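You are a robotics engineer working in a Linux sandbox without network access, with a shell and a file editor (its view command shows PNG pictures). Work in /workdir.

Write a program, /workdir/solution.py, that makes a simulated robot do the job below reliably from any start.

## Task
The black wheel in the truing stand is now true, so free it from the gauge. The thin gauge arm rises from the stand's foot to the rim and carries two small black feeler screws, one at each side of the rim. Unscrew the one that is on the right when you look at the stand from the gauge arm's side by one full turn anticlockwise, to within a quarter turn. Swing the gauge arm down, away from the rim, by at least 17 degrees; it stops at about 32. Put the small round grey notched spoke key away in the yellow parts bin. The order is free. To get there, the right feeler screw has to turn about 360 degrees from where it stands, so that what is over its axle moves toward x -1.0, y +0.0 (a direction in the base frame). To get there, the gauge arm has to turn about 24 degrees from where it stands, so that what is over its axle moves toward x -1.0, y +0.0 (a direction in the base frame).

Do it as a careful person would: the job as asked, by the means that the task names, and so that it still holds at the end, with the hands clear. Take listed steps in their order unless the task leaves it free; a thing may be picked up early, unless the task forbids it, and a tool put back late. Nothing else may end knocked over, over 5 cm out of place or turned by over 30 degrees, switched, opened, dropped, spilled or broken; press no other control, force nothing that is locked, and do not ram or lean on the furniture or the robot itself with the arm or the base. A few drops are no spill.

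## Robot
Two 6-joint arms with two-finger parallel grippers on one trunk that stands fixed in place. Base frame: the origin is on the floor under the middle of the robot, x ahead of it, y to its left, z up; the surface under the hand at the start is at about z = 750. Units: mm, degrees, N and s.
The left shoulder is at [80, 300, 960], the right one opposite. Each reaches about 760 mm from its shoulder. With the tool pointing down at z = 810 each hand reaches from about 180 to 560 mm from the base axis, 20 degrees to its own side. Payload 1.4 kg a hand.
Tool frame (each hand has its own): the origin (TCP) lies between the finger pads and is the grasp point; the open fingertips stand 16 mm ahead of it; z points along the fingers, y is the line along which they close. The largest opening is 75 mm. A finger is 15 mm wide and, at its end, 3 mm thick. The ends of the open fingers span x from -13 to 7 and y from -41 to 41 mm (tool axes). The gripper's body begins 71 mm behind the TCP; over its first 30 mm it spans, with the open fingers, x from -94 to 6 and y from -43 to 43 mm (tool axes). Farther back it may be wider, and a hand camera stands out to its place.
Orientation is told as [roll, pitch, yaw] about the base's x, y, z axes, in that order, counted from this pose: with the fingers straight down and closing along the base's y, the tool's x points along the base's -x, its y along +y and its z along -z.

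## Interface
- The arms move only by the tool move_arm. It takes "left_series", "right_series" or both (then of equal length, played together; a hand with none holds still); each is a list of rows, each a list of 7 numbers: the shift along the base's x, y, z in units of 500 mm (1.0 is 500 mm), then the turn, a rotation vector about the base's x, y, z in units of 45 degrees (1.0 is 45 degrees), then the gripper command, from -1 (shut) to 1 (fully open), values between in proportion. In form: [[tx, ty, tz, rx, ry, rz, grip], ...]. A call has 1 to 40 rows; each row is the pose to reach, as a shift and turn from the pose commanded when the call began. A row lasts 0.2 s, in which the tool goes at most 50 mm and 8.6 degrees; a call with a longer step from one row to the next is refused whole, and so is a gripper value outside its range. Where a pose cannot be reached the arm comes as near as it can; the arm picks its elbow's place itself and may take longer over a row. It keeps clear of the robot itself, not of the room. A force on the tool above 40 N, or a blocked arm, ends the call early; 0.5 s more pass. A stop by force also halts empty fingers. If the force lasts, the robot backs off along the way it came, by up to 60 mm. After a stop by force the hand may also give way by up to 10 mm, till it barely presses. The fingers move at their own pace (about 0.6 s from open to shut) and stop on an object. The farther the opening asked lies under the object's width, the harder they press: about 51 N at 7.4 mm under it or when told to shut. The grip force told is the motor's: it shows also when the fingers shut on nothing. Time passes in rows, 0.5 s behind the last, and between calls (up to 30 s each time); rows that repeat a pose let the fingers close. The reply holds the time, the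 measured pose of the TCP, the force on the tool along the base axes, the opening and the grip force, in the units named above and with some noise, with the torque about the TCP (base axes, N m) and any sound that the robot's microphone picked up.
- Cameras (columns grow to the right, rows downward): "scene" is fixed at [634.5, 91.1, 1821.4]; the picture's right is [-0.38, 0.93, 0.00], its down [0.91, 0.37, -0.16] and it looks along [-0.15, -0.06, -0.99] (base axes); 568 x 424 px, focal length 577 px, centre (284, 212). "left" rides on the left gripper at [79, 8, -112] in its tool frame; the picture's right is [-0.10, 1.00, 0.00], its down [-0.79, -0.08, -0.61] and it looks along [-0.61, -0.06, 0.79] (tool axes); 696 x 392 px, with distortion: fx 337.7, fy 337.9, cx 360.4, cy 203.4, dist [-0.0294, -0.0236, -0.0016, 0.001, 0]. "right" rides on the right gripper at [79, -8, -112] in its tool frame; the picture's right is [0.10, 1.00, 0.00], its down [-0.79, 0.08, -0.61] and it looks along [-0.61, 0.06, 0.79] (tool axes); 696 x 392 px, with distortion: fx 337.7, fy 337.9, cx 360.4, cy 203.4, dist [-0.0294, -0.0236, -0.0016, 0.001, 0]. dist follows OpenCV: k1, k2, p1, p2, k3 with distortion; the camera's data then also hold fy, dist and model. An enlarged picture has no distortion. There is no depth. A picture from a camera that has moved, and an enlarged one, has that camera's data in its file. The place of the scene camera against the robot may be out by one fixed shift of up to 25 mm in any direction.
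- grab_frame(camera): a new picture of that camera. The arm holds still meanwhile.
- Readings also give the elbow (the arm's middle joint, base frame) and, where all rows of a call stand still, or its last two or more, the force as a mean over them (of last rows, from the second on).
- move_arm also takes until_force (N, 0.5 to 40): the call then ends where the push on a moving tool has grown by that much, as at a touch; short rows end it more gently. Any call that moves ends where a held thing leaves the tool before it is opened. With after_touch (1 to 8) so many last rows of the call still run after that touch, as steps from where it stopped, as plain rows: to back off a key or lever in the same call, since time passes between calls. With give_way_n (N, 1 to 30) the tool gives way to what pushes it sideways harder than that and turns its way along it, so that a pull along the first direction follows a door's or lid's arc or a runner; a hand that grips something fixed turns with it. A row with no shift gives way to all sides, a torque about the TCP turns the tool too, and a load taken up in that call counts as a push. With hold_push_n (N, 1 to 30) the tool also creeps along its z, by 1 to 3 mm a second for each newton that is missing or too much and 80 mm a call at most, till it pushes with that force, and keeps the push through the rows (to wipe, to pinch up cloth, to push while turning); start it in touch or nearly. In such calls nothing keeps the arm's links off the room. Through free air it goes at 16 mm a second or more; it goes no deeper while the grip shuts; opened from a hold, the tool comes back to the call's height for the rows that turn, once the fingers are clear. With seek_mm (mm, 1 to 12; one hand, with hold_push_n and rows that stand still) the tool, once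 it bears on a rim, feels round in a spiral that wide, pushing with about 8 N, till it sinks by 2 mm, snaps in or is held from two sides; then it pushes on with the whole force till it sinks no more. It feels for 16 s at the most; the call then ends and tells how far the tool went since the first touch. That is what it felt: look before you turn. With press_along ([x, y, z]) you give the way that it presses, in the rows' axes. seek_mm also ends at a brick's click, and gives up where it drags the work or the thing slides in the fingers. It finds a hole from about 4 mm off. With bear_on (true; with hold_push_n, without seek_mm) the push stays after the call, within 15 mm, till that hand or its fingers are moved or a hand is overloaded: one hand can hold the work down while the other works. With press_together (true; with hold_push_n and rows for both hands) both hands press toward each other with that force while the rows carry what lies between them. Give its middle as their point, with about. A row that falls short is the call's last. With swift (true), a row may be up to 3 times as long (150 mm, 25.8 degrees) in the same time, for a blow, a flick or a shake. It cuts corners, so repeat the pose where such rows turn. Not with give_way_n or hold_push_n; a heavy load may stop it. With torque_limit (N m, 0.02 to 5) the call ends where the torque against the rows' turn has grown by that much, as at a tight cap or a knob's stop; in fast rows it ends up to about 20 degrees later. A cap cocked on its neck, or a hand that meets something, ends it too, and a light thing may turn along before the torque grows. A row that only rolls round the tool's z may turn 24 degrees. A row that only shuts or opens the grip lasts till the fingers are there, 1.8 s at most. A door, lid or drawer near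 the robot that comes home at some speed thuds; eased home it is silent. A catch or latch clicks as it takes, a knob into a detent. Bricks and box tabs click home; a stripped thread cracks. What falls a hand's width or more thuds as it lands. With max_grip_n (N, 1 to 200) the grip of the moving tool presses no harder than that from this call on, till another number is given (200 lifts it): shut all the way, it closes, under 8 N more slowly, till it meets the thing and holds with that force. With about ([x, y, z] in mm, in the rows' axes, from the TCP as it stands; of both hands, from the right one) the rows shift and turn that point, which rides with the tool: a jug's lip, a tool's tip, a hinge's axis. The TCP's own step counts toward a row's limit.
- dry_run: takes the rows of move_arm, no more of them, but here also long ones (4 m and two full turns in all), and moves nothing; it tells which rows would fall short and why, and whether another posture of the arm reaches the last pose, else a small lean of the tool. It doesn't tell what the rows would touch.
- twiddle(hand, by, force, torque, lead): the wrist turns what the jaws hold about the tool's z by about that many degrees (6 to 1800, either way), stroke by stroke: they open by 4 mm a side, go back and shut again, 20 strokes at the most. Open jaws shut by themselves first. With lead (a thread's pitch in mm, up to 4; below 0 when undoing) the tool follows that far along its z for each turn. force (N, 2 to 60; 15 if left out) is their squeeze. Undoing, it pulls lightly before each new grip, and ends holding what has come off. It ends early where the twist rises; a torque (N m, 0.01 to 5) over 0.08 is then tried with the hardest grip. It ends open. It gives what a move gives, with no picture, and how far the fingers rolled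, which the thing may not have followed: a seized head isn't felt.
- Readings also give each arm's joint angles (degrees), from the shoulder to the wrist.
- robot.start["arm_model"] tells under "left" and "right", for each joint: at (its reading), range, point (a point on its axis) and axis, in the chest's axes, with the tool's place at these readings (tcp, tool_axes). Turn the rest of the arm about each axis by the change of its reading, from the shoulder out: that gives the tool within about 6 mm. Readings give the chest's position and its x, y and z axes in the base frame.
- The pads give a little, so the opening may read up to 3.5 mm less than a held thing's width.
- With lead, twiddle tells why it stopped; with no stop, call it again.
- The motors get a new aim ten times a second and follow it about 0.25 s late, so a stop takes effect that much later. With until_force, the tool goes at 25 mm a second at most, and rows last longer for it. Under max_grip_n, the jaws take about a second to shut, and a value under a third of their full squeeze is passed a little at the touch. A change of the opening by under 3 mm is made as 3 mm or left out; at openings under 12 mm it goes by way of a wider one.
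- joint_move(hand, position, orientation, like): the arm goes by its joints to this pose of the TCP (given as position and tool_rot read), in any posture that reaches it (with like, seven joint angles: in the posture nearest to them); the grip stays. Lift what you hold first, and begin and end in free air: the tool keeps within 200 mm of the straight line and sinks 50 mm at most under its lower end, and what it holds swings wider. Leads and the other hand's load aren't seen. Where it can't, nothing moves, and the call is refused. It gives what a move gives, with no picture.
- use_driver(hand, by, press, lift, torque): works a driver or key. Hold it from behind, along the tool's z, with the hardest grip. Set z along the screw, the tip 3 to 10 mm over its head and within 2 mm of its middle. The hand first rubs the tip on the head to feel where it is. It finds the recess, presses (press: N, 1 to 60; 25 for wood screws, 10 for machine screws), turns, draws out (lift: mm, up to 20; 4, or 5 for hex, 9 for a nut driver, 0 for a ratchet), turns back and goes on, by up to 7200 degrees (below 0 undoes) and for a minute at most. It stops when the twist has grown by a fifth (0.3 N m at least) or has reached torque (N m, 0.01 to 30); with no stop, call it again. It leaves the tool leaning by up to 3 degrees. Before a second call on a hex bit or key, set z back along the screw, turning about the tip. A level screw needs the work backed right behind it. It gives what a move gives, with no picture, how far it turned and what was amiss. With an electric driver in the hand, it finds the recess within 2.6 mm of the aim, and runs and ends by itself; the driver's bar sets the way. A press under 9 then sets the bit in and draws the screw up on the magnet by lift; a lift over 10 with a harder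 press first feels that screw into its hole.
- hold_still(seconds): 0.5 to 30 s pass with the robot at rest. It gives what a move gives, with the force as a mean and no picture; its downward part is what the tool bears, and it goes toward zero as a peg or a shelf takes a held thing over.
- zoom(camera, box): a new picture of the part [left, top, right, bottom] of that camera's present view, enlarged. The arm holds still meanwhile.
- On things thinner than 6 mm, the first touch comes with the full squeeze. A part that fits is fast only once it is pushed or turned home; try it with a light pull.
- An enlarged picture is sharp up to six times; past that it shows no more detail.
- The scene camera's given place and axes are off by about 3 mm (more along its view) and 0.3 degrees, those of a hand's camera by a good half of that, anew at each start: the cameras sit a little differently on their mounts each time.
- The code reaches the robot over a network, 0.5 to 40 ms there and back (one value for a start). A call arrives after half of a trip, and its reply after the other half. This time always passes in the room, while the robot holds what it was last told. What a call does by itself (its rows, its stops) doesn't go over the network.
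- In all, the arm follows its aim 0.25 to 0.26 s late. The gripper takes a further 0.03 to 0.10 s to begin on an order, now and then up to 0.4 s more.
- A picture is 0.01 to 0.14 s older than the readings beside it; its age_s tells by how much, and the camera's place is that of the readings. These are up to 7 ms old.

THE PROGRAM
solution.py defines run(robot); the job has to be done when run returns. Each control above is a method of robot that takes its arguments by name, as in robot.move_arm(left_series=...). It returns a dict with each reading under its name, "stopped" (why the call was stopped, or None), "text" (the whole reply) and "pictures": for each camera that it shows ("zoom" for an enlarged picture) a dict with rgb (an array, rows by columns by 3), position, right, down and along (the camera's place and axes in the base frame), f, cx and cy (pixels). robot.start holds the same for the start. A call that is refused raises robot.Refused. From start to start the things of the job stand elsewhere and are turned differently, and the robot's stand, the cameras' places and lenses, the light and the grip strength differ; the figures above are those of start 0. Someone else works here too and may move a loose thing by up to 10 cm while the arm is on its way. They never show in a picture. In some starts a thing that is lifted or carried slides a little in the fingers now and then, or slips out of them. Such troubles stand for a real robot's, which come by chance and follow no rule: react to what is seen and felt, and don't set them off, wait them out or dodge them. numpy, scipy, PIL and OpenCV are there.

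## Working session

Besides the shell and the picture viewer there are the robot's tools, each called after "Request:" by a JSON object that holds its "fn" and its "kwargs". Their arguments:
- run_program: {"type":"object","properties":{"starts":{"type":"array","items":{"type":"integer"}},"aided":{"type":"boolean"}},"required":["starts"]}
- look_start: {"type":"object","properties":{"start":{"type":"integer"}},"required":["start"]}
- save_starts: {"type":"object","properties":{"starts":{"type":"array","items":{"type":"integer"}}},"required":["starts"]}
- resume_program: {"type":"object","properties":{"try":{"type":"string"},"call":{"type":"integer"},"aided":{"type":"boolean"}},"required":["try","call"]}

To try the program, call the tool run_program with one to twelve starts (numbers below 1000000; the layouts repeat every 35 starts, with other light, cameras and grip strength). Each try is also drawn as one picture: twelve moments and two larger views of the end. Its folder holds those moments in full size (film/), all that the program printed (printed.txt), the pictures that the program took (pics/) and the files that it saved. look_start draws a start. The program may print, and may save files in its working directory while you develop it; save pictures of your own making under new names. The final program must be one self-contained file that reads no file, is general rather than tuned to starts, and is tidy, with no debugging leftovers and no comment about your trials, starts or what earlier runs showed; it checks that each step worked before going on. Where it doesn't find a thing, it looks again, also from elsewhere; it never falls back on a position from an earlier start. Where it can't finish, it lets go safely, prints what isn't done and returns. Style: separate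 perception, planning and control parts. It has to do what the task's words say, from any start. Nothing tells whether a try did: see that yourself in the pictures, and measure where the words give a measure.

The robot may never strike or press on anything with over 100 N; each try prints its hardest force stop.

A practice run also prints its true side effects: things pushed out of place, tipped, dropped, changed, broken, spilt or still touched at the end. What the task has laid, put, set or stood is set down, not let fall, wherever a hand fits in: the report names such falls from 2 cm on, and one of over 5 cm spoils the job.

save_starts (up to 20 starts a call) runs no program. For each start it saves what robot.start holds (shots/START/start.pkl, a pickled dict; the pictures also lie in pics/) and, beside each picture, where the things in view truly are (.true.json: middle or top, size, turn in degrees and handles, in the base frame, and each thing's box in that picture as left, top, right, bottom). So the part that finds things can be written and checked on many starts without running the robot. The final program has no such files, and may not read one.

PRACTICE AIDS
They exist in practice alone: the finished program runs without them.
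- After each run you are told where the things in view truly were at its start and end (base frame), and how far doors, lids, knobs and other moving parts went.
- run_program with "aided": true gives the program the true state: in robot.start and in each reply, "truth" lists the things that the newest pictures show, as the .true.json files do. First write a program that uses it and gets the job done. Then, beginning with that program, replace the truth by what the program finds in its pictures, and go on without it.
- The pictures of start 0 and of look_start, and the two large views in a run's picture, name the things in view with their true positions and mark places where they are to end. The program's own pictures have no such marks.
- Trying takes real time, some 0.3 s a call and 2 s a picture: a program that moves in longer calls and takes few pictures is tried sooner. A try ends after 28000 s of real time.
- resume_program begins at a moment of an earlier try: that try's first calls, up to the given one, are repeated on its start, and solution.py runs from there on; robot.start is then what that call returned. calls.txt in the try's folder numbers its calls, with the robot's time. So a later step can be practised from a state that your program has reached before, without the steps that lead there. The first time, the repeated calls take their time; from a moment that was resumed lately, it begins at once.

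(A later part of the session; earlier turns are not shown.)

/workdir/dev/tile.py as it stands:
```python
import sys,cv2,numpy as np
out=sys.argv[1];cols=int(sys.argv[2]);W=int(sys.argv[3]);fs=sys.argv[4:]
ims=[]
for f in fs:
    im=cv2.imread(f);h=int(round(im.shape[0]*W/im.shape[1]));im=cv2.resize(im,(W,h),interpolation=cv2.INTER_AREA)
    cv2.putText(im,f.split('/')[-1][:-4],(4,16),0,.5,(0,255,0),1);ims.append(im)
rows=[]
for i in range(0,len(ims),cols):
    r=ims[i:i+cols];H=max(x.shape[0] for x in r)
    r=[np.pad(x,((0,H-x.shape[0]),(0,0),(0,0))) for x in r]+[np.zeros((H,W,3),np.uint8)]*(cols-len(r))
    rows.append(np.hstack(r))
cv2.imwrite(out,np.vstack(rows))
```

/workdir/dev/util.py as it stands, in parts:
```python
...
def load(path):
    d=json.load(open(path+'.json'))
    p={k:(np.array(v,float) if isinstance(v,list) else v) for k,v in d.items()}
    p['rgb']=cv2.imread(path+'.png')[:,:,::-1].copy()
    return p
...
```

```bash
cd /workdir; cat dev/p2_vision.py; cat dev/devlib.py dev/util.py
```

```text
# ======================================================================================
# Perception
# ======================================================================================

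class View:
    """A picture with its pinhole camera; hand is (tool pose, opening) if the camera rides on a hand."""

    def __init__(self, picture, hand=None):
        left, _, right = np.linalg.svd(np.column_stack([picture[name] for name in ("right", "down", "along")]))
        self.pose = Pose(np.array(picture["position"], float), left @ right)
        self.focal = picture["f"]
        self.centre = np.array([picture["cx"], picture["cy"]]) - 0.5
        self.rgb = np.asarray(picture["rgb"], np.float32)
        self.size = np.array(self.rgb.shape[1::-1])
        self.hidden = np.zeros(self.rgb.shape[:2], np.uint8)
        if hand:
            self.hide([hand[0].to_base(piece) for piece in hand_pieces(hand[1])])

    def hide(self, pieces):
        for piece in pieces:
            hull = cv2.convexHull(np.round(np.clip(self.project(piece), -3e4, 3e4)).astype(np.int32))
            cv2.fillConvexPoly(self.hidden, hull, 1)
            cv2.polylines(self.hidden, [hull], True, 1, int(np.ceil(3 * self.scale(piece.mean(axis=0)))))

    def project(self, points):
        local = self.pose.to_local(points)
        return self.centre + self.focal * local[..., :2] / np.maximum(local[..., 2:], 1)

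    def ray(self, pixels):
        offsets = (np.asarray(pixels, float) - self.centre) / self.focal
        return offsets @ self.pose.axes[:, :2].T + self.pose.axes[:, 2]

    def at_height(self, pixels, z):
        ray = self.ray(pixels)
        return self.pose.position + ray * (z - self.pose.position[2]) / np.minimum(ray[..., 2:], -1e-3)

    def scale(self, point):
        """Pixels per mm at a point."""
        return self.focal / max(self.pose.to_local(point)[2], 40)

    def contains(self, pixels, margin=0):
        return np.all((pixels >= margin) & (pixels <= self.size - 1 - margin), axis=-1)

    def nearest(self, image, pixels):
        at = np.clip(np.round(pixels), 0, self.size - 1).astype(int)
        return image[at[..., 1], at[..., 0]]

    def shows(self, points):
        pixels = self.project(points)
        return self.contains(pixels) & (self.nearest(self.hidden, pixels) == 0)

    def log_colours(self, blur):
        return np.log(cv2.GaussianBlur(self.rgb, (0, 0), blur) + 12).transpose(2, 0, 1)

    # Cues: images that are high on a thing and lower around it, whatever the exposure.
    @cached_property
    def dark(self):
        return -self.log_colours(0.8).mean(axis=0)

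    @cached_property
    def grey(self):
        red, _, blue = self.log_colours(1.2)
        return 3 * (blue - red)

    @cached_property
    def yellow(self):
        red, green, blue = self.log_colours(0.8)
        return 2 * (green - blue) - 2 * np.abs(red - green)


Outline = namedtuple("Outline", "first second part piece pixels normals")
Found = namedtuple("Found", "thing score")


def outline_of(view, thing, spacing):
    """Evenly spaced points on the visible silhouette of a thing, each a part of the way between two corners."""
    corners = thing.corners()
    pixels = view.project(corners)
    depth = view.pose.to_local(corners)[:, 2]
    covered = view.hidden.copy()
    edges = [np.zeros((0, 3), int)]
    for piece, (a, b) in enumerate(thing.shape.spans):
        own = pixels[a:b]
        if depth[a:b].min() < 20 or (own.max(axis=0) < 0).any() or (own.min(axis=0) > view.size).any():
            continue
        hull = a + cv2.convexHull(own.astype(np.float32), returnPoints=False)[:, 0]
        cv2.fillConvexPoly(covered, np.round(8 * pixels[hull]).astype(np.int32), 1, shift=3)
        edges.append(np.column_stack([hull, np.roll(hull, -1), np.full(len(hull), piece)]))
    edges = np.vstack(edges)
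    sides = pixels[edges[:, 1]] - pixels[edges[:, 0]]
    lengths = np.linalg.norm(sides, axis=1)
    stations = np.arange(spacing / 2, lengths.sum() - 1e-6, spacing)
    index = np.searchsorted(np.cumsum(lengths), stations)
    part = 1 - (np.cumsum(lengths)[index] - stations) / lengths[index]
    first, second, piece = edges[index].T
    points = pixels[first] + part[:, None] * sides[index]
    normals = sides[index, ::-1] * [1, -1] / lengths[index, None]
    part = part * depth[first] / (part * depth[first] + (1 - part) * depth[second])
    keep = view.contains(points, 4) & (view.nearest(view.hidden, points) == 0)
    for distance in (2, 4):
        keep &= view.nearest(covered, points + distance * normals) == 0
    return Outline(first[keep], second[keep], part[keep, None], piece[keep], points[keep], normals[keep])


def find_edges(image, outline, reach):
    """For each outline point: the offset along its normal to the best falling edge, and that edge's weight."""
    span = 1 + int(reach / 8)
    steps = np.arange(-reach - span - 1, reach + span + 2)
    at = outline.pixels[:, None] + steps[:, None] * outline.normals[:, None]
    profile = map_coordinates(image, [at[..., 1], at[..., 0]], order=1, mode="nearest")
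    fall = profile[:, :-2 * span] - profile[:, 2 * span:]
    before, here, after = fall[:, :-2], fall[:, 1:-1], fall[:, 2:]
    offsets = steps[span + 1:-span - 1]
    merit = np.sqrt(np.clip(here, 0, 0.6)) * (here >= before) * (here >= after) * np.exp(-(offsets / reach) ** 2)
    best = np.arange(len(merit)), merit.argmax(axis=1)
    bend = np.minimum(before[best] - 2 * here[best] + after[best], -1e-6)
    offset = offsets[best[1]] + np.clip((before[best] - after[best]) / (2 * bend), -0.5, 0.5)
    return offset, np.clip(here[best] / 0.15, 0, 1) * (merit[best] > 0)


def agreement(views, cue, thing, pieces=None, tolerance=0.5):
    """The share of the thing's outline that lies on an edge in the pictures."""
    hits = []
    for view in views:
        outline = outline_of(view, thing, 3)
        allowed = max(1.3, tolerance * view.scale(thing.anchor))
        offset, weight = find_edges(getattr(view, cue), outline, int(2 * allowed) + 2)
        hit = weight * (np.abs(offset) < allowed)
        hits.append(hit if pieces is None else hit[np.isin(outline.piece, pieces)])
    hits = np.concatenate(hits)
    return hits.sum() / max(len(hits), 25)


def fit_outline(views, cue, prior, spread, reaches, start=None):
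    """Adjust a thing till its outline lies on the pictures' edges.

    spread is the prior's uncertainty in each entry of the adjustment; reaches tells, for each round,
    how far in mm an edge is sought.
    """
    spread = np.asarray(spread, float)
    change = np.zeros(len(spread)) if start is None else np.array(start, float)
    for reach_mm in reaches:
        thing = prior.adjusted(change)
        nudged = np.array([prior.adjusted(change + step).corners() for step in 0.01 * np.eye(len(spread))])
        matrix, vector = np.diag(spread ** -2), -change * spread ** -2
        for view in views:
            outline = outline_of(view, thing, 4)
            reach = int(np.clip(reach_mm * view.scale(thing.anchor), 2, 40))
            offset, weight = find_edges(getattr(view, cue), outline, reach)
            weight *= 0.25 / (1 + (3 * offset / reach) ** 2) / max(1, reach / 4) ** 2
            points = nudged[:, outline.first] * (1 - outline.part) + nudged[:, outline.second] * outline.part
            slopes = ((view.project(points) - outline.pixels) * outline.normals).sum(axis=-1) / 0.01
            matrix += (slopes * weight) @ slopes.T
            vector += (slopes * weight) @ offset
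        change += np.linalg.solve(matrix, vector)
    return prior.adjusted(change)


def peaks(score, count, apart):
    """Indices of the highest local maxima of an array."""
    tops = np.argwhere((score == maximum_filter(score, apart, mode="nearest")) & (score > 0))
    return tops[np.argsort(-score[tuple(tops.T)])[:count]]


def likely_adjustments(view, cue, thing, size, radius, count):
    """Turns of the thing about the camera, and changes of its distance, that bring its outline near edges."""
    blur = float(np.clip(view.scale(thing.anchor), 1.5, 6))
    image = cv2.GaussianBlur(getattr(view, cue), (0, 0), blur)
    slope = np.stack(np.gradient(image)[::-1], axis=-1) * blur
    slope /= np.linalg.norm(slope, axis=-1, keepdims=True) + 0.04
    slope[view.hidden > 0] = 0
    slope[[0, -1]] = slope[:, [0, -1]] = 0
    line = np.arange(-radius, radius + 1, blur)
    shifts = np.stack(np.meshgrid(line, line), axis=-1)
    ray = thing.anchor - view.pose.position
    pixel = view.project(thing.anchor)
    found = []
    for farther in (-0.08, 0.0, 0.08):
        change = np.r_[farther * ray, np.zeros(size - 3)]
        outline = outline_of(view, thing.adjusted(change), 4)
        weights = 1 / (1 + (np.linalg.norm(outline.pixels - pixel, axis=1) / (40 * view.scale(thing.anchor))) ** 2)
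        chosen = slice(None, None, 1 + len(weights) // 400)
        slopes = view.nearest(slope, shifts[:, :, None] + outline.pixels[chosen])
        score = -(slopes * outline.normals[chosen]).sum(axis=-1) @ weights[chosen] / max(weights[chosen].sum(), 1)
        for row, column in peaks(score, count, 7):
            aside = unit(view.ray(pixel + shifts[row, column]))
            moved = change.copy()
            moved[:3] = (1 + farther) * np.linalg.norm(ray) * aside - ray
            moved[3:6] = np.degrees(np.cross(unit(ray), aside))
            found.append((score[row, column], moved))
    return [moved for _, moved in sorted(found, key=lambda entry: -entry[0])[:count]]


def stand_guesses(view, count):
    """Places and headings of the stand, gauge arm up, at which the rim and knobs fall on thin dark things."""
    level = Stand.upright(np.zeros(2), 0.0)
    scale = view.scale(view.at_height(view.size / 2, level.knob[2])) if view.ray(view.size / 2)[2] < -0.7 else 1.0

    def thin(width):
        disc = cv2.getStructuringElement(cv2.MORPH_ELLIPSE, (2 * int(width * scale / 2) + 1,) * 2)
        image = np.clip(cv2.morphologyEx(view.dark, cv2.MORPH_TOPHAT, disc) / 0.7, 0, 1) - 0.45
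        image[view.hidden > 0] = 0
        image[[0, -1]] = image[:, [0, -1]] = 0
        return image

    band = thin(75)
    rim = level.pose.to_base(lathe([(RIM_RADIUS, 0)], 60)[:, 0] + WHEEL_CENTRE)
    knobs = level.pose.to_base([SCREW_AXIS + offset * Y for offset in (-50, -34, 34, 50)])
    beside = np.vstack([knobs[[0, 3]] + shift for shift in (-26 * X, 26 * X)] + [knobs[[0, 3]] + [-22 * Y, 22 * Y]])
    flanks = np.vstack([rim[rim[:, 2] > 1100] + offset * level.axis for offset in (-32, 32)])
    points = np.vstack([rim, knobs, beside, flanks])
    weights = np.r_[np.ones(len(rim)), [5, 3, 3, 5], np.full(len(beside), -1.5), np.full(len(flanks), -0.4)]
    xs, ys, yaws = np.arange(100, 900, 8.0), np.arange(-900, 900, 8.0), np.arange(-120, 121, 4.0)
    grid = np.stack(np.meshgrid(xs, ys, [0.0], indexing="ij"), axis=-1)[:, :, 0]
    likely = view.nearest(band, view.project(grid + level.knob[2] * Z)) > 0
    score = np.zeros((len(xs), len(ys), len(yaws)))
    for index, yaw in enumerate(yaws):
        pixels = view.project(grid[likely][:, None] + points @ turn(Z, yaw).T)
        score[likely, index] = view.nearest(band, pixels) @ weights
    return [Stand.upright(np.array([xs[i], ys[j]]), yaws[k]) for i, j, k in peaks(score, count, 9)]


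def fit_stand(views, prior, shift, angle, swing):
    """The stand near a prior that is off by about shift (mm), angle and swing (degrees)."""
    spread = [shift] * 3 + [angle] * 3 + [swing]
    wide = views[0]
    radius = shift * wide.scale(prior.anchor) + np.radians(angle) * wide.focal
    fits = [fit_outline([wide], "dark", prior, spread, (7, 5, 4, 3, 2, 1.5), start)
            for start in likely_adjustments(wide, "dark", prior, 7, radius, 3)]
    if not fits:
        return Found(prior, 0.0)
    best = max(fits, key=lambda fit: stand_score([wide], fit))
    best = fit_outline(views, "dark", best, spread, (3, 2, 1.5, 1, 0.7, 0.5))
    return Found(best, stand_score(views, best))


def stand_score(views, stand):
    return (agreement(views, "dark", stand, Stand.SCREW_PIECES) + agreement(views, "dark", stand)) / 2


import sys,os,time,glob
sys.path.insert(0,'/workdir/dev')
from util import *
for f in sorted(glob.glob('/workdir/dev/p[0-9]_*.py')): exec(compile(open(f).read(),f,'exec'))
np.set_printoptions(precision=1,suppress=True,linewidth=170)
def draw(view,thing,col=(0,255,0),im=None):
    if im is None:
        im=np.clip(view.rgb[:,:,::-1],0,255).astype(np.uint8).copy(); im[view.hidden>0]=im[view.hidden>0]//2+np.array([60,0,0],np.uint8)
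    for u in outline_of(view,thing,4).pixels: cv2.circle(im,tuple(np.round(u*8).astype(int)),5,col,-1,cv2.LINE_AA,3)
    return im
def true_stand(s):
    T=truth_of(s);a=np.array(T['right feeler screw']['axis']);yaw=round(np.degrees(np.arctan2(-a[0],a[1]))/5)*5
    mid=(np.array(T['right feeler screw']['handles'][0])+T['left feeler screw']['handles'][0])/2
    return Stand.upright(mid[:2],yaw)
CAM={'left':(np.array([79,8,-112.]),np.array([[-.1,1,0],[-.79,-.08,-.61],[-.61,-.06,.79]]).T),'right':(np.array([79,-8,-112.]),np.array([[.1,1,0],[-.79,.08,-.61],[-.61,.06,.79]]).T)}
def tool_of(pic,h):
    v=View(pic);u,_,vt=np.linalg.svd(CAM[h][1]);R=v.pose.axes@(u@vt).T
    return Pose(v.pose.position-R@CAM[h][0],R)
import json,cv2,numpy as np,pickle
def load(path):
    d=json.load(open(path+'.json'))
    p={k:(np.array(v,float) if isinstance(v,list) else v) for k,v in d.items()}
    p['rgb']=cv2.imread(path+'.png')[:,:,::-1].copy()
    return p
def truth_of(s):
    T={}
    for c in ['scene','left','right']:
        for t in json.load(open(f'/workdir/shots/{s%35}/pics/000_{c}.true.json'))['things']:
            T.setdefault(t['name'],t)
    return T
def start_of(s): return pickle.load(open(f'/workdir/shots/{s}/start.pkl','rb'))
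def tile(ims,cols,W=None):
    if W: ims=[cv2.resize(im,(W,int(round(im.shape[0]*W/im.shape[1]))),interpolation=cv2.INTER_AREA) for im in ims]
    W=max(i.shape[1] for i in ims);rows=[]
    for i in range(0,len(ims),cols):
        r=ims[i:i+cols];H=max(x.shape[0] for x in r)
        r=[np.pad(x,((0,H-x.shape[0]),(0,W-x.shape[1]),(0,0))) for x in r]+[np.zeros((H,W,3),np.uint8)]*(cols-len(r))
        rows.append(np.hstack(r))
    return np.vstack(rows)
```

```bash
cd /workdir; cat dev/lib0.py; cat dev/e3.py; ls runs; ls runs/007*
```

```text
import numpy as np, cv2, pickle
from scipy.spatial.transform import Rotation as Ro
np.set_printoptions(precision=1,suppress=True,linewidth=170)
DOWN=np.diag([-1.,1,-1])
def unit(v): v=np.asarray(v,float); return v/np.linalg.norm(v)
def rot(axis,deg): return Ro.from_rotvec(unit(axis)*np.radians(deg)).as_matrix()
def rv(R): return np.degrees(Ro.from_matrix(R).as_rotvec())
def from_rpy(a): return Ro.from_euler('xyz',a,degrees=True).as_matrix()@DOWN
def to_rpy(R): return Ro.from_matrix(R@DOWN.T).as_euler('xyz',degrees=True)
def frame(z,xh):
    z=unit(z); x=unit(np.array(xh,float)-z*np.dot(xh,z)); return np.column_stack([x,np.cross(z,x),z])
L1,L2,B2=264.,np.hypot(245,60),np.degrees(np.arctan2(60,245))
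LO=np.array([-148,-88,2,-88,2,-118.]);HI=np.array([173,118,175,88,178,118.])
def ik(hand,p,R):
    s=1 if hand=='left' else -1
    W=p-166.3*R[:,2]-44*R[:,0]-np.array([60,300*s,1020.-60])
    phi=np.arctan2(W[1],W[0]); er=np.array([np.cos(phi),np.sin(phi),0]); et=np.array([-er[1],er[0],0])
    z=R[:,2]; th=np.arctan2(-z[2],z@er); psi=np.arcsin(np.clip(z@et,-1,1))
    u=np.cos(th)*er-np.sin(th)*np.array([0,0,1.]); n=np.cross(u,et)
    x0=-n; y0=np.cross(z,x0); roll=np.arctan2(R[:,0]@y0,R[:,0]@x0)
    J=W-74*u; r=J@er-20; h=J[2]; D=np.hypot(r,h)
    c=(D*D-L1*L1-L2*L2)/(2*L1*L2)
    if abs(c)>1: return None
    e=np.arccos(c); up=np.arctan2(h,r)+np.arctan2(L2*np.sin(e),L1+L2*np.cos(e))
    q2=90-np.degrees(up); q4=np.degrees(e)+B2; q5=np.degrees(th)-(q2-90+q4)
    return np.array([-s*np.degrees(phi),q2,q4,(q5+180)%360-180,90+s*np.degrees(psi),-s*np.degrees(roll)])
def fk(hand,q):
    s=1 if hand=='left' else -1
    Rz=rot([0,0,1],-s*q[0]); p=np.array([60,300*s,960.])+Rz@[20,0,0]
    R=Rz@rot([0,1,0],q[1]-90); p=p+R@[264,0,0]
    R=R@rot([0,1,0],q[2]); p=p+R@[245,0,60]
    R=R@rot([0,1,0],q[3]); p=p+R@[74,0,0]
    R=R@rot([0,0,1],s*(q[4]-90))@rot([1,0,0],-s*q[5])@np.array([[0,0,1],[0,1,0],[-1,0,0.]])
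    return p+166.3*R[:,2]+44*R[:,0],R
class Arm:
    def __init__(s,robot,hand):
        s.robot=robot;s.hand=hand;s.take(robot.start);s.cp=s.p.copy();s.cR=s.R.copy();s.grip=1.
    def take(s,r):
        s.last=r;h=s.hand
        s.p=np.array(r[h+'_position'],float);s.R=from_rpy(r[h+'_tool_rot']);s.w=r[h+'_width'];s.F=np.array(r[h+'_wrist_force'])
        s.q=np.delete(np.array(r[h+'_joint angles']),2)
    def play(s,poses,grip=None,**kw):
        if grip is not None: s.grip=grip
        for i in range(0,len(poses),40):
            ch=poses[i:i+40]
            rows=[[*((p-s.cp)/500),*(rv(R@s.cR.T)/45),s.grip] for p,R in ch]
            r=s.robot.move_arm(**{s.hand+'_series':[[float(v) for v in x] for x in rows]},**kw)
            s.take(r); s.cp,s.cR=ch[-1][0].copy(),ch[-1][1].copy()
            if r['stopped']:
                print('STOP',r['stopped']); s.cp,s.cR=s.p.copy(),s.R.copy(); break
        return r
    def line(s,p,R,step=35,astep=7,hold=1,**kw):
        p=np.array(p,float)
        d=rv(R@s.cR.T); n=int(max(np.linalg.norm(p-s.cp)/step,np.linalg.norm(d)/astep))+1
        P=[(s.cp+(p-s.cp)*t,Ro.from_rotvec(np.radians(d)*t).as_matrix()@s.cR) for t in np.arange(1,n+1)/n]
        return s.play(P+[P[-1]]*hold,**kw)
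    def joint(s,p,R,**kw):
        p=np.array(p,float)
        q0=ik(s.hand,s.cp,s.cR);q1=ik(s.hand,p,R)
        n=2
        while True:
            P=[fk(s.hand,q0+(q1-q0)*t) for t in np.arange(n+1)/n]
            if all(np.linalg.norm(a[0]-b[0])<40 and np.linalg.norm(rv(a[1]@b[1].T))<8 for a,b in zip(P,P[1:])):break
            n+=1
        return s.play(P[1:]+[P[-1]],**kw)
    def rep(s,tag=''):
        print(tag,s.hand,'t',s.last['t'],'p',s.p,'err',s.p-s.cp,'rerr',rv(s.R@s.cR.T),'w',s.w,'F',s.F,'q',s.q)
def project(pic,P):
    P=np.atleast_2d(P)-pic['position']
    x=P@pic['right']/(P@pic['along']);y=P@pic['down']/(P@pic['along'])
    if 'dist' in pic:
        k1,k2,p1,p2,k3=pic['dist'];r2=x*x+y*y;g=1+k1*r2+k2*r2*r2
        x,y=x*g+2*p1*x*y+p2*(r2+2*x*x),y*g+p1*(r2+2*y*y)+2*p2*x*y
    return np.column_stack([pic['cx']+pic['f']*x,pic['cy']+pic.get('fy',pic['f'])*y])
def zoom_at(robot,cam,pic,P,half):
    u,v=project(pic,P)[0]; H,W=pic['rgb'].shape[:2]
    hw=half;hh=half*H/W
    u=np.clip(u,hw,W-hw);v=np.clip(v,hh,H-hh)
    return robot.zoom(camera=cam,box=[int(u-hw),int(v-hh),int(u+hw),int(v+hh)])
def truth(r):
    return {t['name']:t for t in r['truth']} if isinstance(r['truth'],list) else {t['name']:t for t in r['truth']['things']}
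def run(robot):
    T=truth(robot.start); K=np.array(T['right feeler screw']['centre']);ax=np.array(T['right feeler screw']['axis'])
    S=rot([0,0,1],np.degrees(np.arctan2(-ax[0],ax[1])))@rot([1,0,0],2.9)
    log=[];arms={}
    for h,s in (('left',1),('right',-1)):
        A=arms[h]=Arm(robot,h)
        A.line(A.cp+[0,0,120],A.cR,hold=0)
        p,R=np.array([60,550.*s,1030]),rot([0,0,1],90*s)@DOWN
        r=robot.joint_move(hand=h,position=p.tolist(),orientation=to_rpy(R).tolist());A.take(r);A.cp,A.cR=p,R
    sc=robot.grab_frame(camera='scene')['pictures']['scene']
    f=sc['f']/(sc['position'][2]-1000)
    zoom_at(robot,'scene',sc,K+S@[80,50,-60],190*f)
    zoom_at(robot,'scene',sc,K+S@[0,50,0],max(48,90*f))
    zoom_at(robot,'scene',sc,np.array(T['round spoke key']['centre']),95)
    zoom_at(robot,'scene',sc,np.array(T['yellow parts bin']['centre']),190*f)
    h,al=('right',45) if K[1]<200 else ('left',85)
    A=arms[h];a=np.radians(al)
    def pose(pit,back):
        R=S@rot([0,1,0],pit)@frame([np.sin(a),np.cos(a),0],[-np.cos(a),np.sin(a),0]);return K-back*R[:,2],R
    s=1 if h=='left' else -1
    A.joint(np.array([330,300.*s,1050]),rot([0,1,0],-30)@DOWN)
    for pit,back in ((30,170),(30,60),(0,60)):
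        A.joint(*pose(pit,back))
        robot.zoom(camera=h,box=[0,0,696,392])
        robot.zoom(camera=h,box=[220,0,500,200])
    q0=ik(h,*pose(15,90));A.joint(*fk(h,q0))
    for d in (3,0,-3,0,-.3,-.6,-.9,-1.2,-1.5,-1.8,-2.1,-1.8,-1.5,-1.2,-.9,-.6,-.3,0,.3):
        A.line(*fk(h,q0+d),hold=1);log.append((d,ik(h,A.p,A.R)-q0,A.F,A.last['t']))
    for i in range(3):
        A.take(robot.hold_still(seconds=3));log.append((d,ik(h,A.p,A.R)-q0,A.F,A.last['t']))
    pickle.dump(log,open('fric.pkl','wb'))
002_start0
004_start0
005_start0
006_start0
007_start2
007_start20
007_start22
007_start31
007_start4
007_start7
runs/007_start2:
calls.txt
film
film.png
fric.pkl
pics
printed.txt
solution.py

runs/007_start20:
calls.txt
film
film.png
fric.pkl
pics
printed.txt
solution.py

runs/007_start22:
calls.txt
film
film.png
fric.pkl
pics
printed.txt
solution.py

runs/007_start31:
calls.txt
film
film.png
fric.pkl
pics
printed.txt
solution.py

runs/007_start4:
calls.txt
film
film.png
fric.pkl
pics
printed.txt
solution.py

runs/007_start7:
calls.txt
film
film.png
fric.pkl
pics
printed.txt
solution.py
```

View /workdir/start0/pics/000_scene.png

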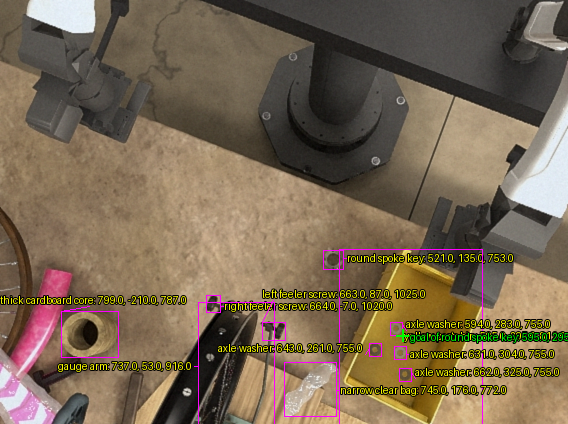

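```bash
cd /workdir; cat dev/geo2.py; cat dev/t_stand.py; ls runs/007_start4/pics; python dev/tile.py dev/t.png 3 560 runs/007_start4/pics/*.png; python - <<'E'
import json
d=json.load(open('/workdir/shots/4/pics/000_scene.true.json'))
for t in d['things']: print(t)
E
```

```text
exec(open('/workdir/dev/devlib.py').read())
groups=[]
for s in [2,4,7,20,22,31]:
    d=f'/workdir/runs/007_start{s}/pics/';fs=sorted(f[:-4] for f in glob.glob(d+'*.png') if '/000_' not in f)
    ts=true_stand(s);h='left' if s==2 else 'right'
    groups.append(([View(load(fs[1])),View(load(fs[2])),View(load(fs[0]))],ts,[15,15,10,.5,.5,.5]))
    for k in (5,7,9):
        ps=[load(fs[k]),load(fs[k+1])]
        groups.append(([View(p,(tool_of(p,h),75)) for p in ps],ts,[15,15,15,4,4,4]))
fits=[]
for views,ts,sp in groups:
    t0=time.time();f=fit_stand(views,ts,20,sp[3]*1.5,.05);fits.append(f.thing)
print()
G=dict(kr=11,k0=45.4,k1=54.1,kc=1.2,br=6.6,b0=30.6,b1=38.1,sr=2.8,s0=23.9,rr=2.3,p0y=34.3,p1x=-175,p1y=39,p1z=140,p2x=-63,p2y=57,p2z=10,p3y=59,r1y=-34,r2y=-27,r3y=-24,Ro=210,w=16,Ri=196,wi=9,Rm=205,wm=15,cx=18,cy=0,cz=260,Rw=199,wyaw=0,wlean=0)
keys=list(G)
def setup(g):
    global KNOB_PROFILE,BOSS_PROFILE,STEM_PROFILE,ROD_BENDS,ROD_RADIUS,RIM_PROFILE,WHEEL_CENTRE
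    g=dict(zip(keys,g))
    KNOB_PROFILE=[(g['kr']-g['kc'],g['k0']),(g['kr'],g['k0']+g['kc']),(g['kr'],g['k1']-g['kc']),(g['kr']-g['kc'],g['k1'])]
    BOSS_PROFILE=[(g['br'],g['b0']),(g['br'],g['b1'])];STEM_PROFILE=[(g['sr'],g['s0']),(g['sr'],46)]
    ROD_BENDS={k:np.array([[-174.5,k*g['p0y'],183.6],[g['p1x'],g[c+'1y'],g['p1z']],[g['p2x'],g[c+'2y'],g['p2z']],[0,g[c+'3y'],0]]) for k,c in ((1,'p'),(-1,'r'))};ROD_RADIUS=g['rr']
    RIM_PROFILE=np.array([(g['Ro'],g['w']),(g['Rm'],g['wm']),(g['Ri'],g['wi']),(g['Ri'],-1),(g['Rw'],-1),(g['Ro'],g['w']-2)]);WHEEL_CENTRE=np.array([g['cx'],g['cy'],g['cz']])
    R=turn([g['wlean'],0,g['wyaw']])
    return Shape(gauge_pieces(-1)+gauge_pieces(1)+[(p-WHEEL_CENTRE)@R.T+WHEEL_CENTRE for p in rim_pieces()])
g=np.array(list(G.values()),float);g0=g.copy();ng=len(g);sg=np.full(ng,4.)
for k,v in dict(cx=.3,cz=.3,wyaw=.3,wlean=.3,p2x=15,p2z=15).items(): sg[keys.index(k)]=v
for it,reach in enumerate([4,4,3,3,3,2,2,2,1.5,1.5,1,1,1,.7,.7,.7]):
    fits=[Stand(f.gauge,0.) for f in fits];shp=setup(g);dS=[setup(g+.01*e) for e in np.eye(ng)];Stand.shape=shp
    n=ng+6*len(groups);A=np.zeros((n,n));b=np.zeros(n);A[:ng,:ng]=np.diag(sg**-2);b[:ng]=-(g-g0)/sg**2
    for i,((views,ts,sp),f) in enumerate(zip(groups,fits)):
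        idx=np.r_[:ng,ng+6*i:ng+6*i+6];sp=np.array(sp)
        A[idx[ng:],idx[ng:]]+=sp**-2.;b[idx[ng:]]-=np.r_[f.knob-ts.knob,turn_vector(f.pose.axes@ts.pose.axes.T)]/sp**2
        N=np.array([f.pose.to_base(S.corners) for S in dS]+[f.adjusted(.01*e).corners() for e in np.eye(7)[:6]])
        for v in views:
            o=outline_of(v,f,4);r=int(np.clip(reach*v.scale(f.knob)*1.5,2,30));off,w=find_edges(v.dark,o,r);w=w*.05/(1+(3*off/r)**2)
            J=((v.project(N[:,o.first]*(1-o.part)+N[:,o.second]*o.part)-o.pixels)*o.normals).sum(-1)/.01
            A[np.ix_(idx,idx)]+=(J*w)@J.T;b[idx]+=(J*w)@off
    dx=np.linalg.solve(A,b);g+=dx[:ng];fits=[f.adjusted(np.r_[dx[ng+6*i:ng+6*i+6],0]) for i,f in enumerate(fits)]
    if it in (5,10):
        Stand.shape=setup(g)
        for i,(views,ts,sp) in enumerate(groups):
            f=fit_stand(views,ts,20,sp[3]*1.5,.05)
            if f.score>stand_score(views,fits[i])+.03: fits[i]=f.thing
Stand.shape=setup(g)
print({k:round(v,2) for k,v in zip(keys,g.tolist())})
for (views,ts,sp),f in zip(groups,fits): print(round(stand_score(views,f),2),f.knob-ts.knob,turn_vector(f.pose.axes@ts.pose.axes.T),end='\n' if f is fits[fits.index(f) if 0 else [id(x) for x in fits].index(id(f))|3] else ' | ')
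cv2.imwrite('t.png',tile([draw(groups[i][0][j],fits[i]) for i,j in [(1,1),(2,1),(3,1),(14,1),(23,1),(8,1)]],3,520))
from devlib import *
for s in range(35):
    v=View(start_of(s)['pictures']['scene']);t0=time.time();ts=true_stand(s)
    G=stand_guesses(v,5);t1=time.time()
    F=[fit_outline([v],'dark',g,[15,15,10,.4,.4,4,.3],(14,10,8,6,4,3)) for g in G]
    sc=[stand_score([v],f) for f in F];b=int(np.argmax(sc))
    print(s,b,np.round(np.array(sc)*100).astype(int),'guess',G[0].knob-ts.knob,'fit',F[b].knob-ts.knob,round(heading(F[b].pose.axes[:,0]),1),'%.1f %.1f'%(t1-t0,time.time()-t1))
000_left.json
000_left.png
000_right.json
000_right.png
000_scene.json
000_scene.png
006_scene.json
006_scene.png
007_zoom.json
007_zoom.png
008_zoom.json
008_zoom.png
009_zoom.json
009_zoom.png
010_zoom.json
010_zoom.png
014_zoom.json
014_zoom.png
015_zoom.json
015_zoom.png
017_zoom.json
017_zoom.png
018_zoom.json
018_zoom.png
020_zoom.json
020_zoom.png
021_zoom.json
021_zoom.png
{'name': 'right feeler screw', 'centre': [664.0, -57.0, 1020.0], 'handles': [[664.0, -59.0, 1020.0]], 'moves': 'turns', 'axis': [0.0, 1.0, 0.05], 'pivot': [664.0, -31.0, 1021.0], 'now': -0.0, 'shut_open': [2160.0, -1440.0], 'box': [304, 143, 321, 156]}
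{'name': 'gauge arm', 'centre': [737.0, 3.0, 916.0], 'handles': [[664.0, 26.0, 994.0]], 'moves': 'turns', 'axis': [0.0, -1.0, -0.05], 'pivot': [838.0, 16.0, 840.0], 'now': 0.5, 'shut_open': [0.0, 32.0], 'box': [223, 114, 313, 178]}
{'name': 'round spoke key', 'centre': [556.0, 140.0, 753.0], 'size': [35.0, 35.0, 7.0], 'yaw': 83.0, 'tilt': 0, 'foot_top_z': [750.0, 757.0], 'box': [239, 266, 255, 282]}
{'name': 'yellow parts bin', 'centre': [651.0, 309.0, 812.0], 'size': [150.0, 235.0, 125.0], 'yaw': -2.0, 'tilt': 0, 'foot_top_z': [750.0, 875.0], 'handles': [[648.0, 195.0, 815.0]], 'box': [73, 201, 218, 319]}
{'name': 'axle washer', 'centre': [618.0, 375.0, 755.0], 'size': [22.0, 22.0, 2.0], 'yaw': -2.0, 'tilt': 0, 'foot_top_z': [754.0, 756.0], 'box': [129, 288, 139, 299]}
{'name': 'axle washer', 'centre': [640.0, 344.0, 755.0], 'size': [22.0, 22.0, 2.0], 'yaw': -2.0, 'tilt': 0, 'foot_top_z': [754.0, 756.0], 'box': [139, 273, 149, 283]}
{'name': 'axle washer', 'centre': [663.0, 309.0, 755.0], 'size': [22.0, 22.0, 2.0], 'yaw': -2.0, 'tilt': 0, 'foot_top_z': [754.0, 756.0], 'box': [150, 256, 161, 267]}
{'name': 'axle washer', 'centre': [682.0, 358.0, 755.0], 'size': [22.0, 22.0, 2.0], 'yaw': -2.0, 'tilt': 0, 'foot_top_z': [754.0, 756.0], 'box': [126, 258, 136, 268]}
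{'name': 'left feeler screw', 'centre': [663.0, 37.0, 1025.0], 'handles': [[663.0, 39.0, 1025.0]], 'moves': 'turns', 'axis': [0.0, -1.0, -0.05], 'pivot': [663.0, 12.0, 1023.0], 'now': 0.0, 'shut_open': [2160.0, -1440.0], 'box': [260, 164, 278, 178]}
{'name': 'narrow clear bag', 'centre': [744.0, 126.0, 772.0], 'corners': [[801.0, 111.0, 778.0], [699.0, 166.0, 753.0], [694.0, 138.0, 753.0], [802.0, 101.0, 775.0]], 'top_z': 782.0, 'box': [211, 165, 227, 220]}
{'name': 'thick cardboard core', 'centre': [799.0, -260.0, 787.0], 'size': [74.0, 70.0, 75.0], 'yaw': -90.0, 'tilt': 0, 'foot_top_z': [750.0, 825.0], 'box': [346, 78, 384, 123]}
{'name': 'spoke nipple', 'centre': [702.0, -6.0, 981.0], 'moves': 'turns', 'axis': [0.8, -0.03, 0.6], 'pivot': [700.0, -6.0, 980.0], 'now': -15.0, 'shut_open': [720.0, -900.0]}
{'name': 'spoke nipple', 'centre': [732.0, -8.0, 950.0], 'moves': 'turns', 'axis': [0.64, -0.03, 0.76], 'pivot': [730.0, -8.0, 948.0], 'now': -190.0, 'shut_open': [720.0, -900.0]}
```

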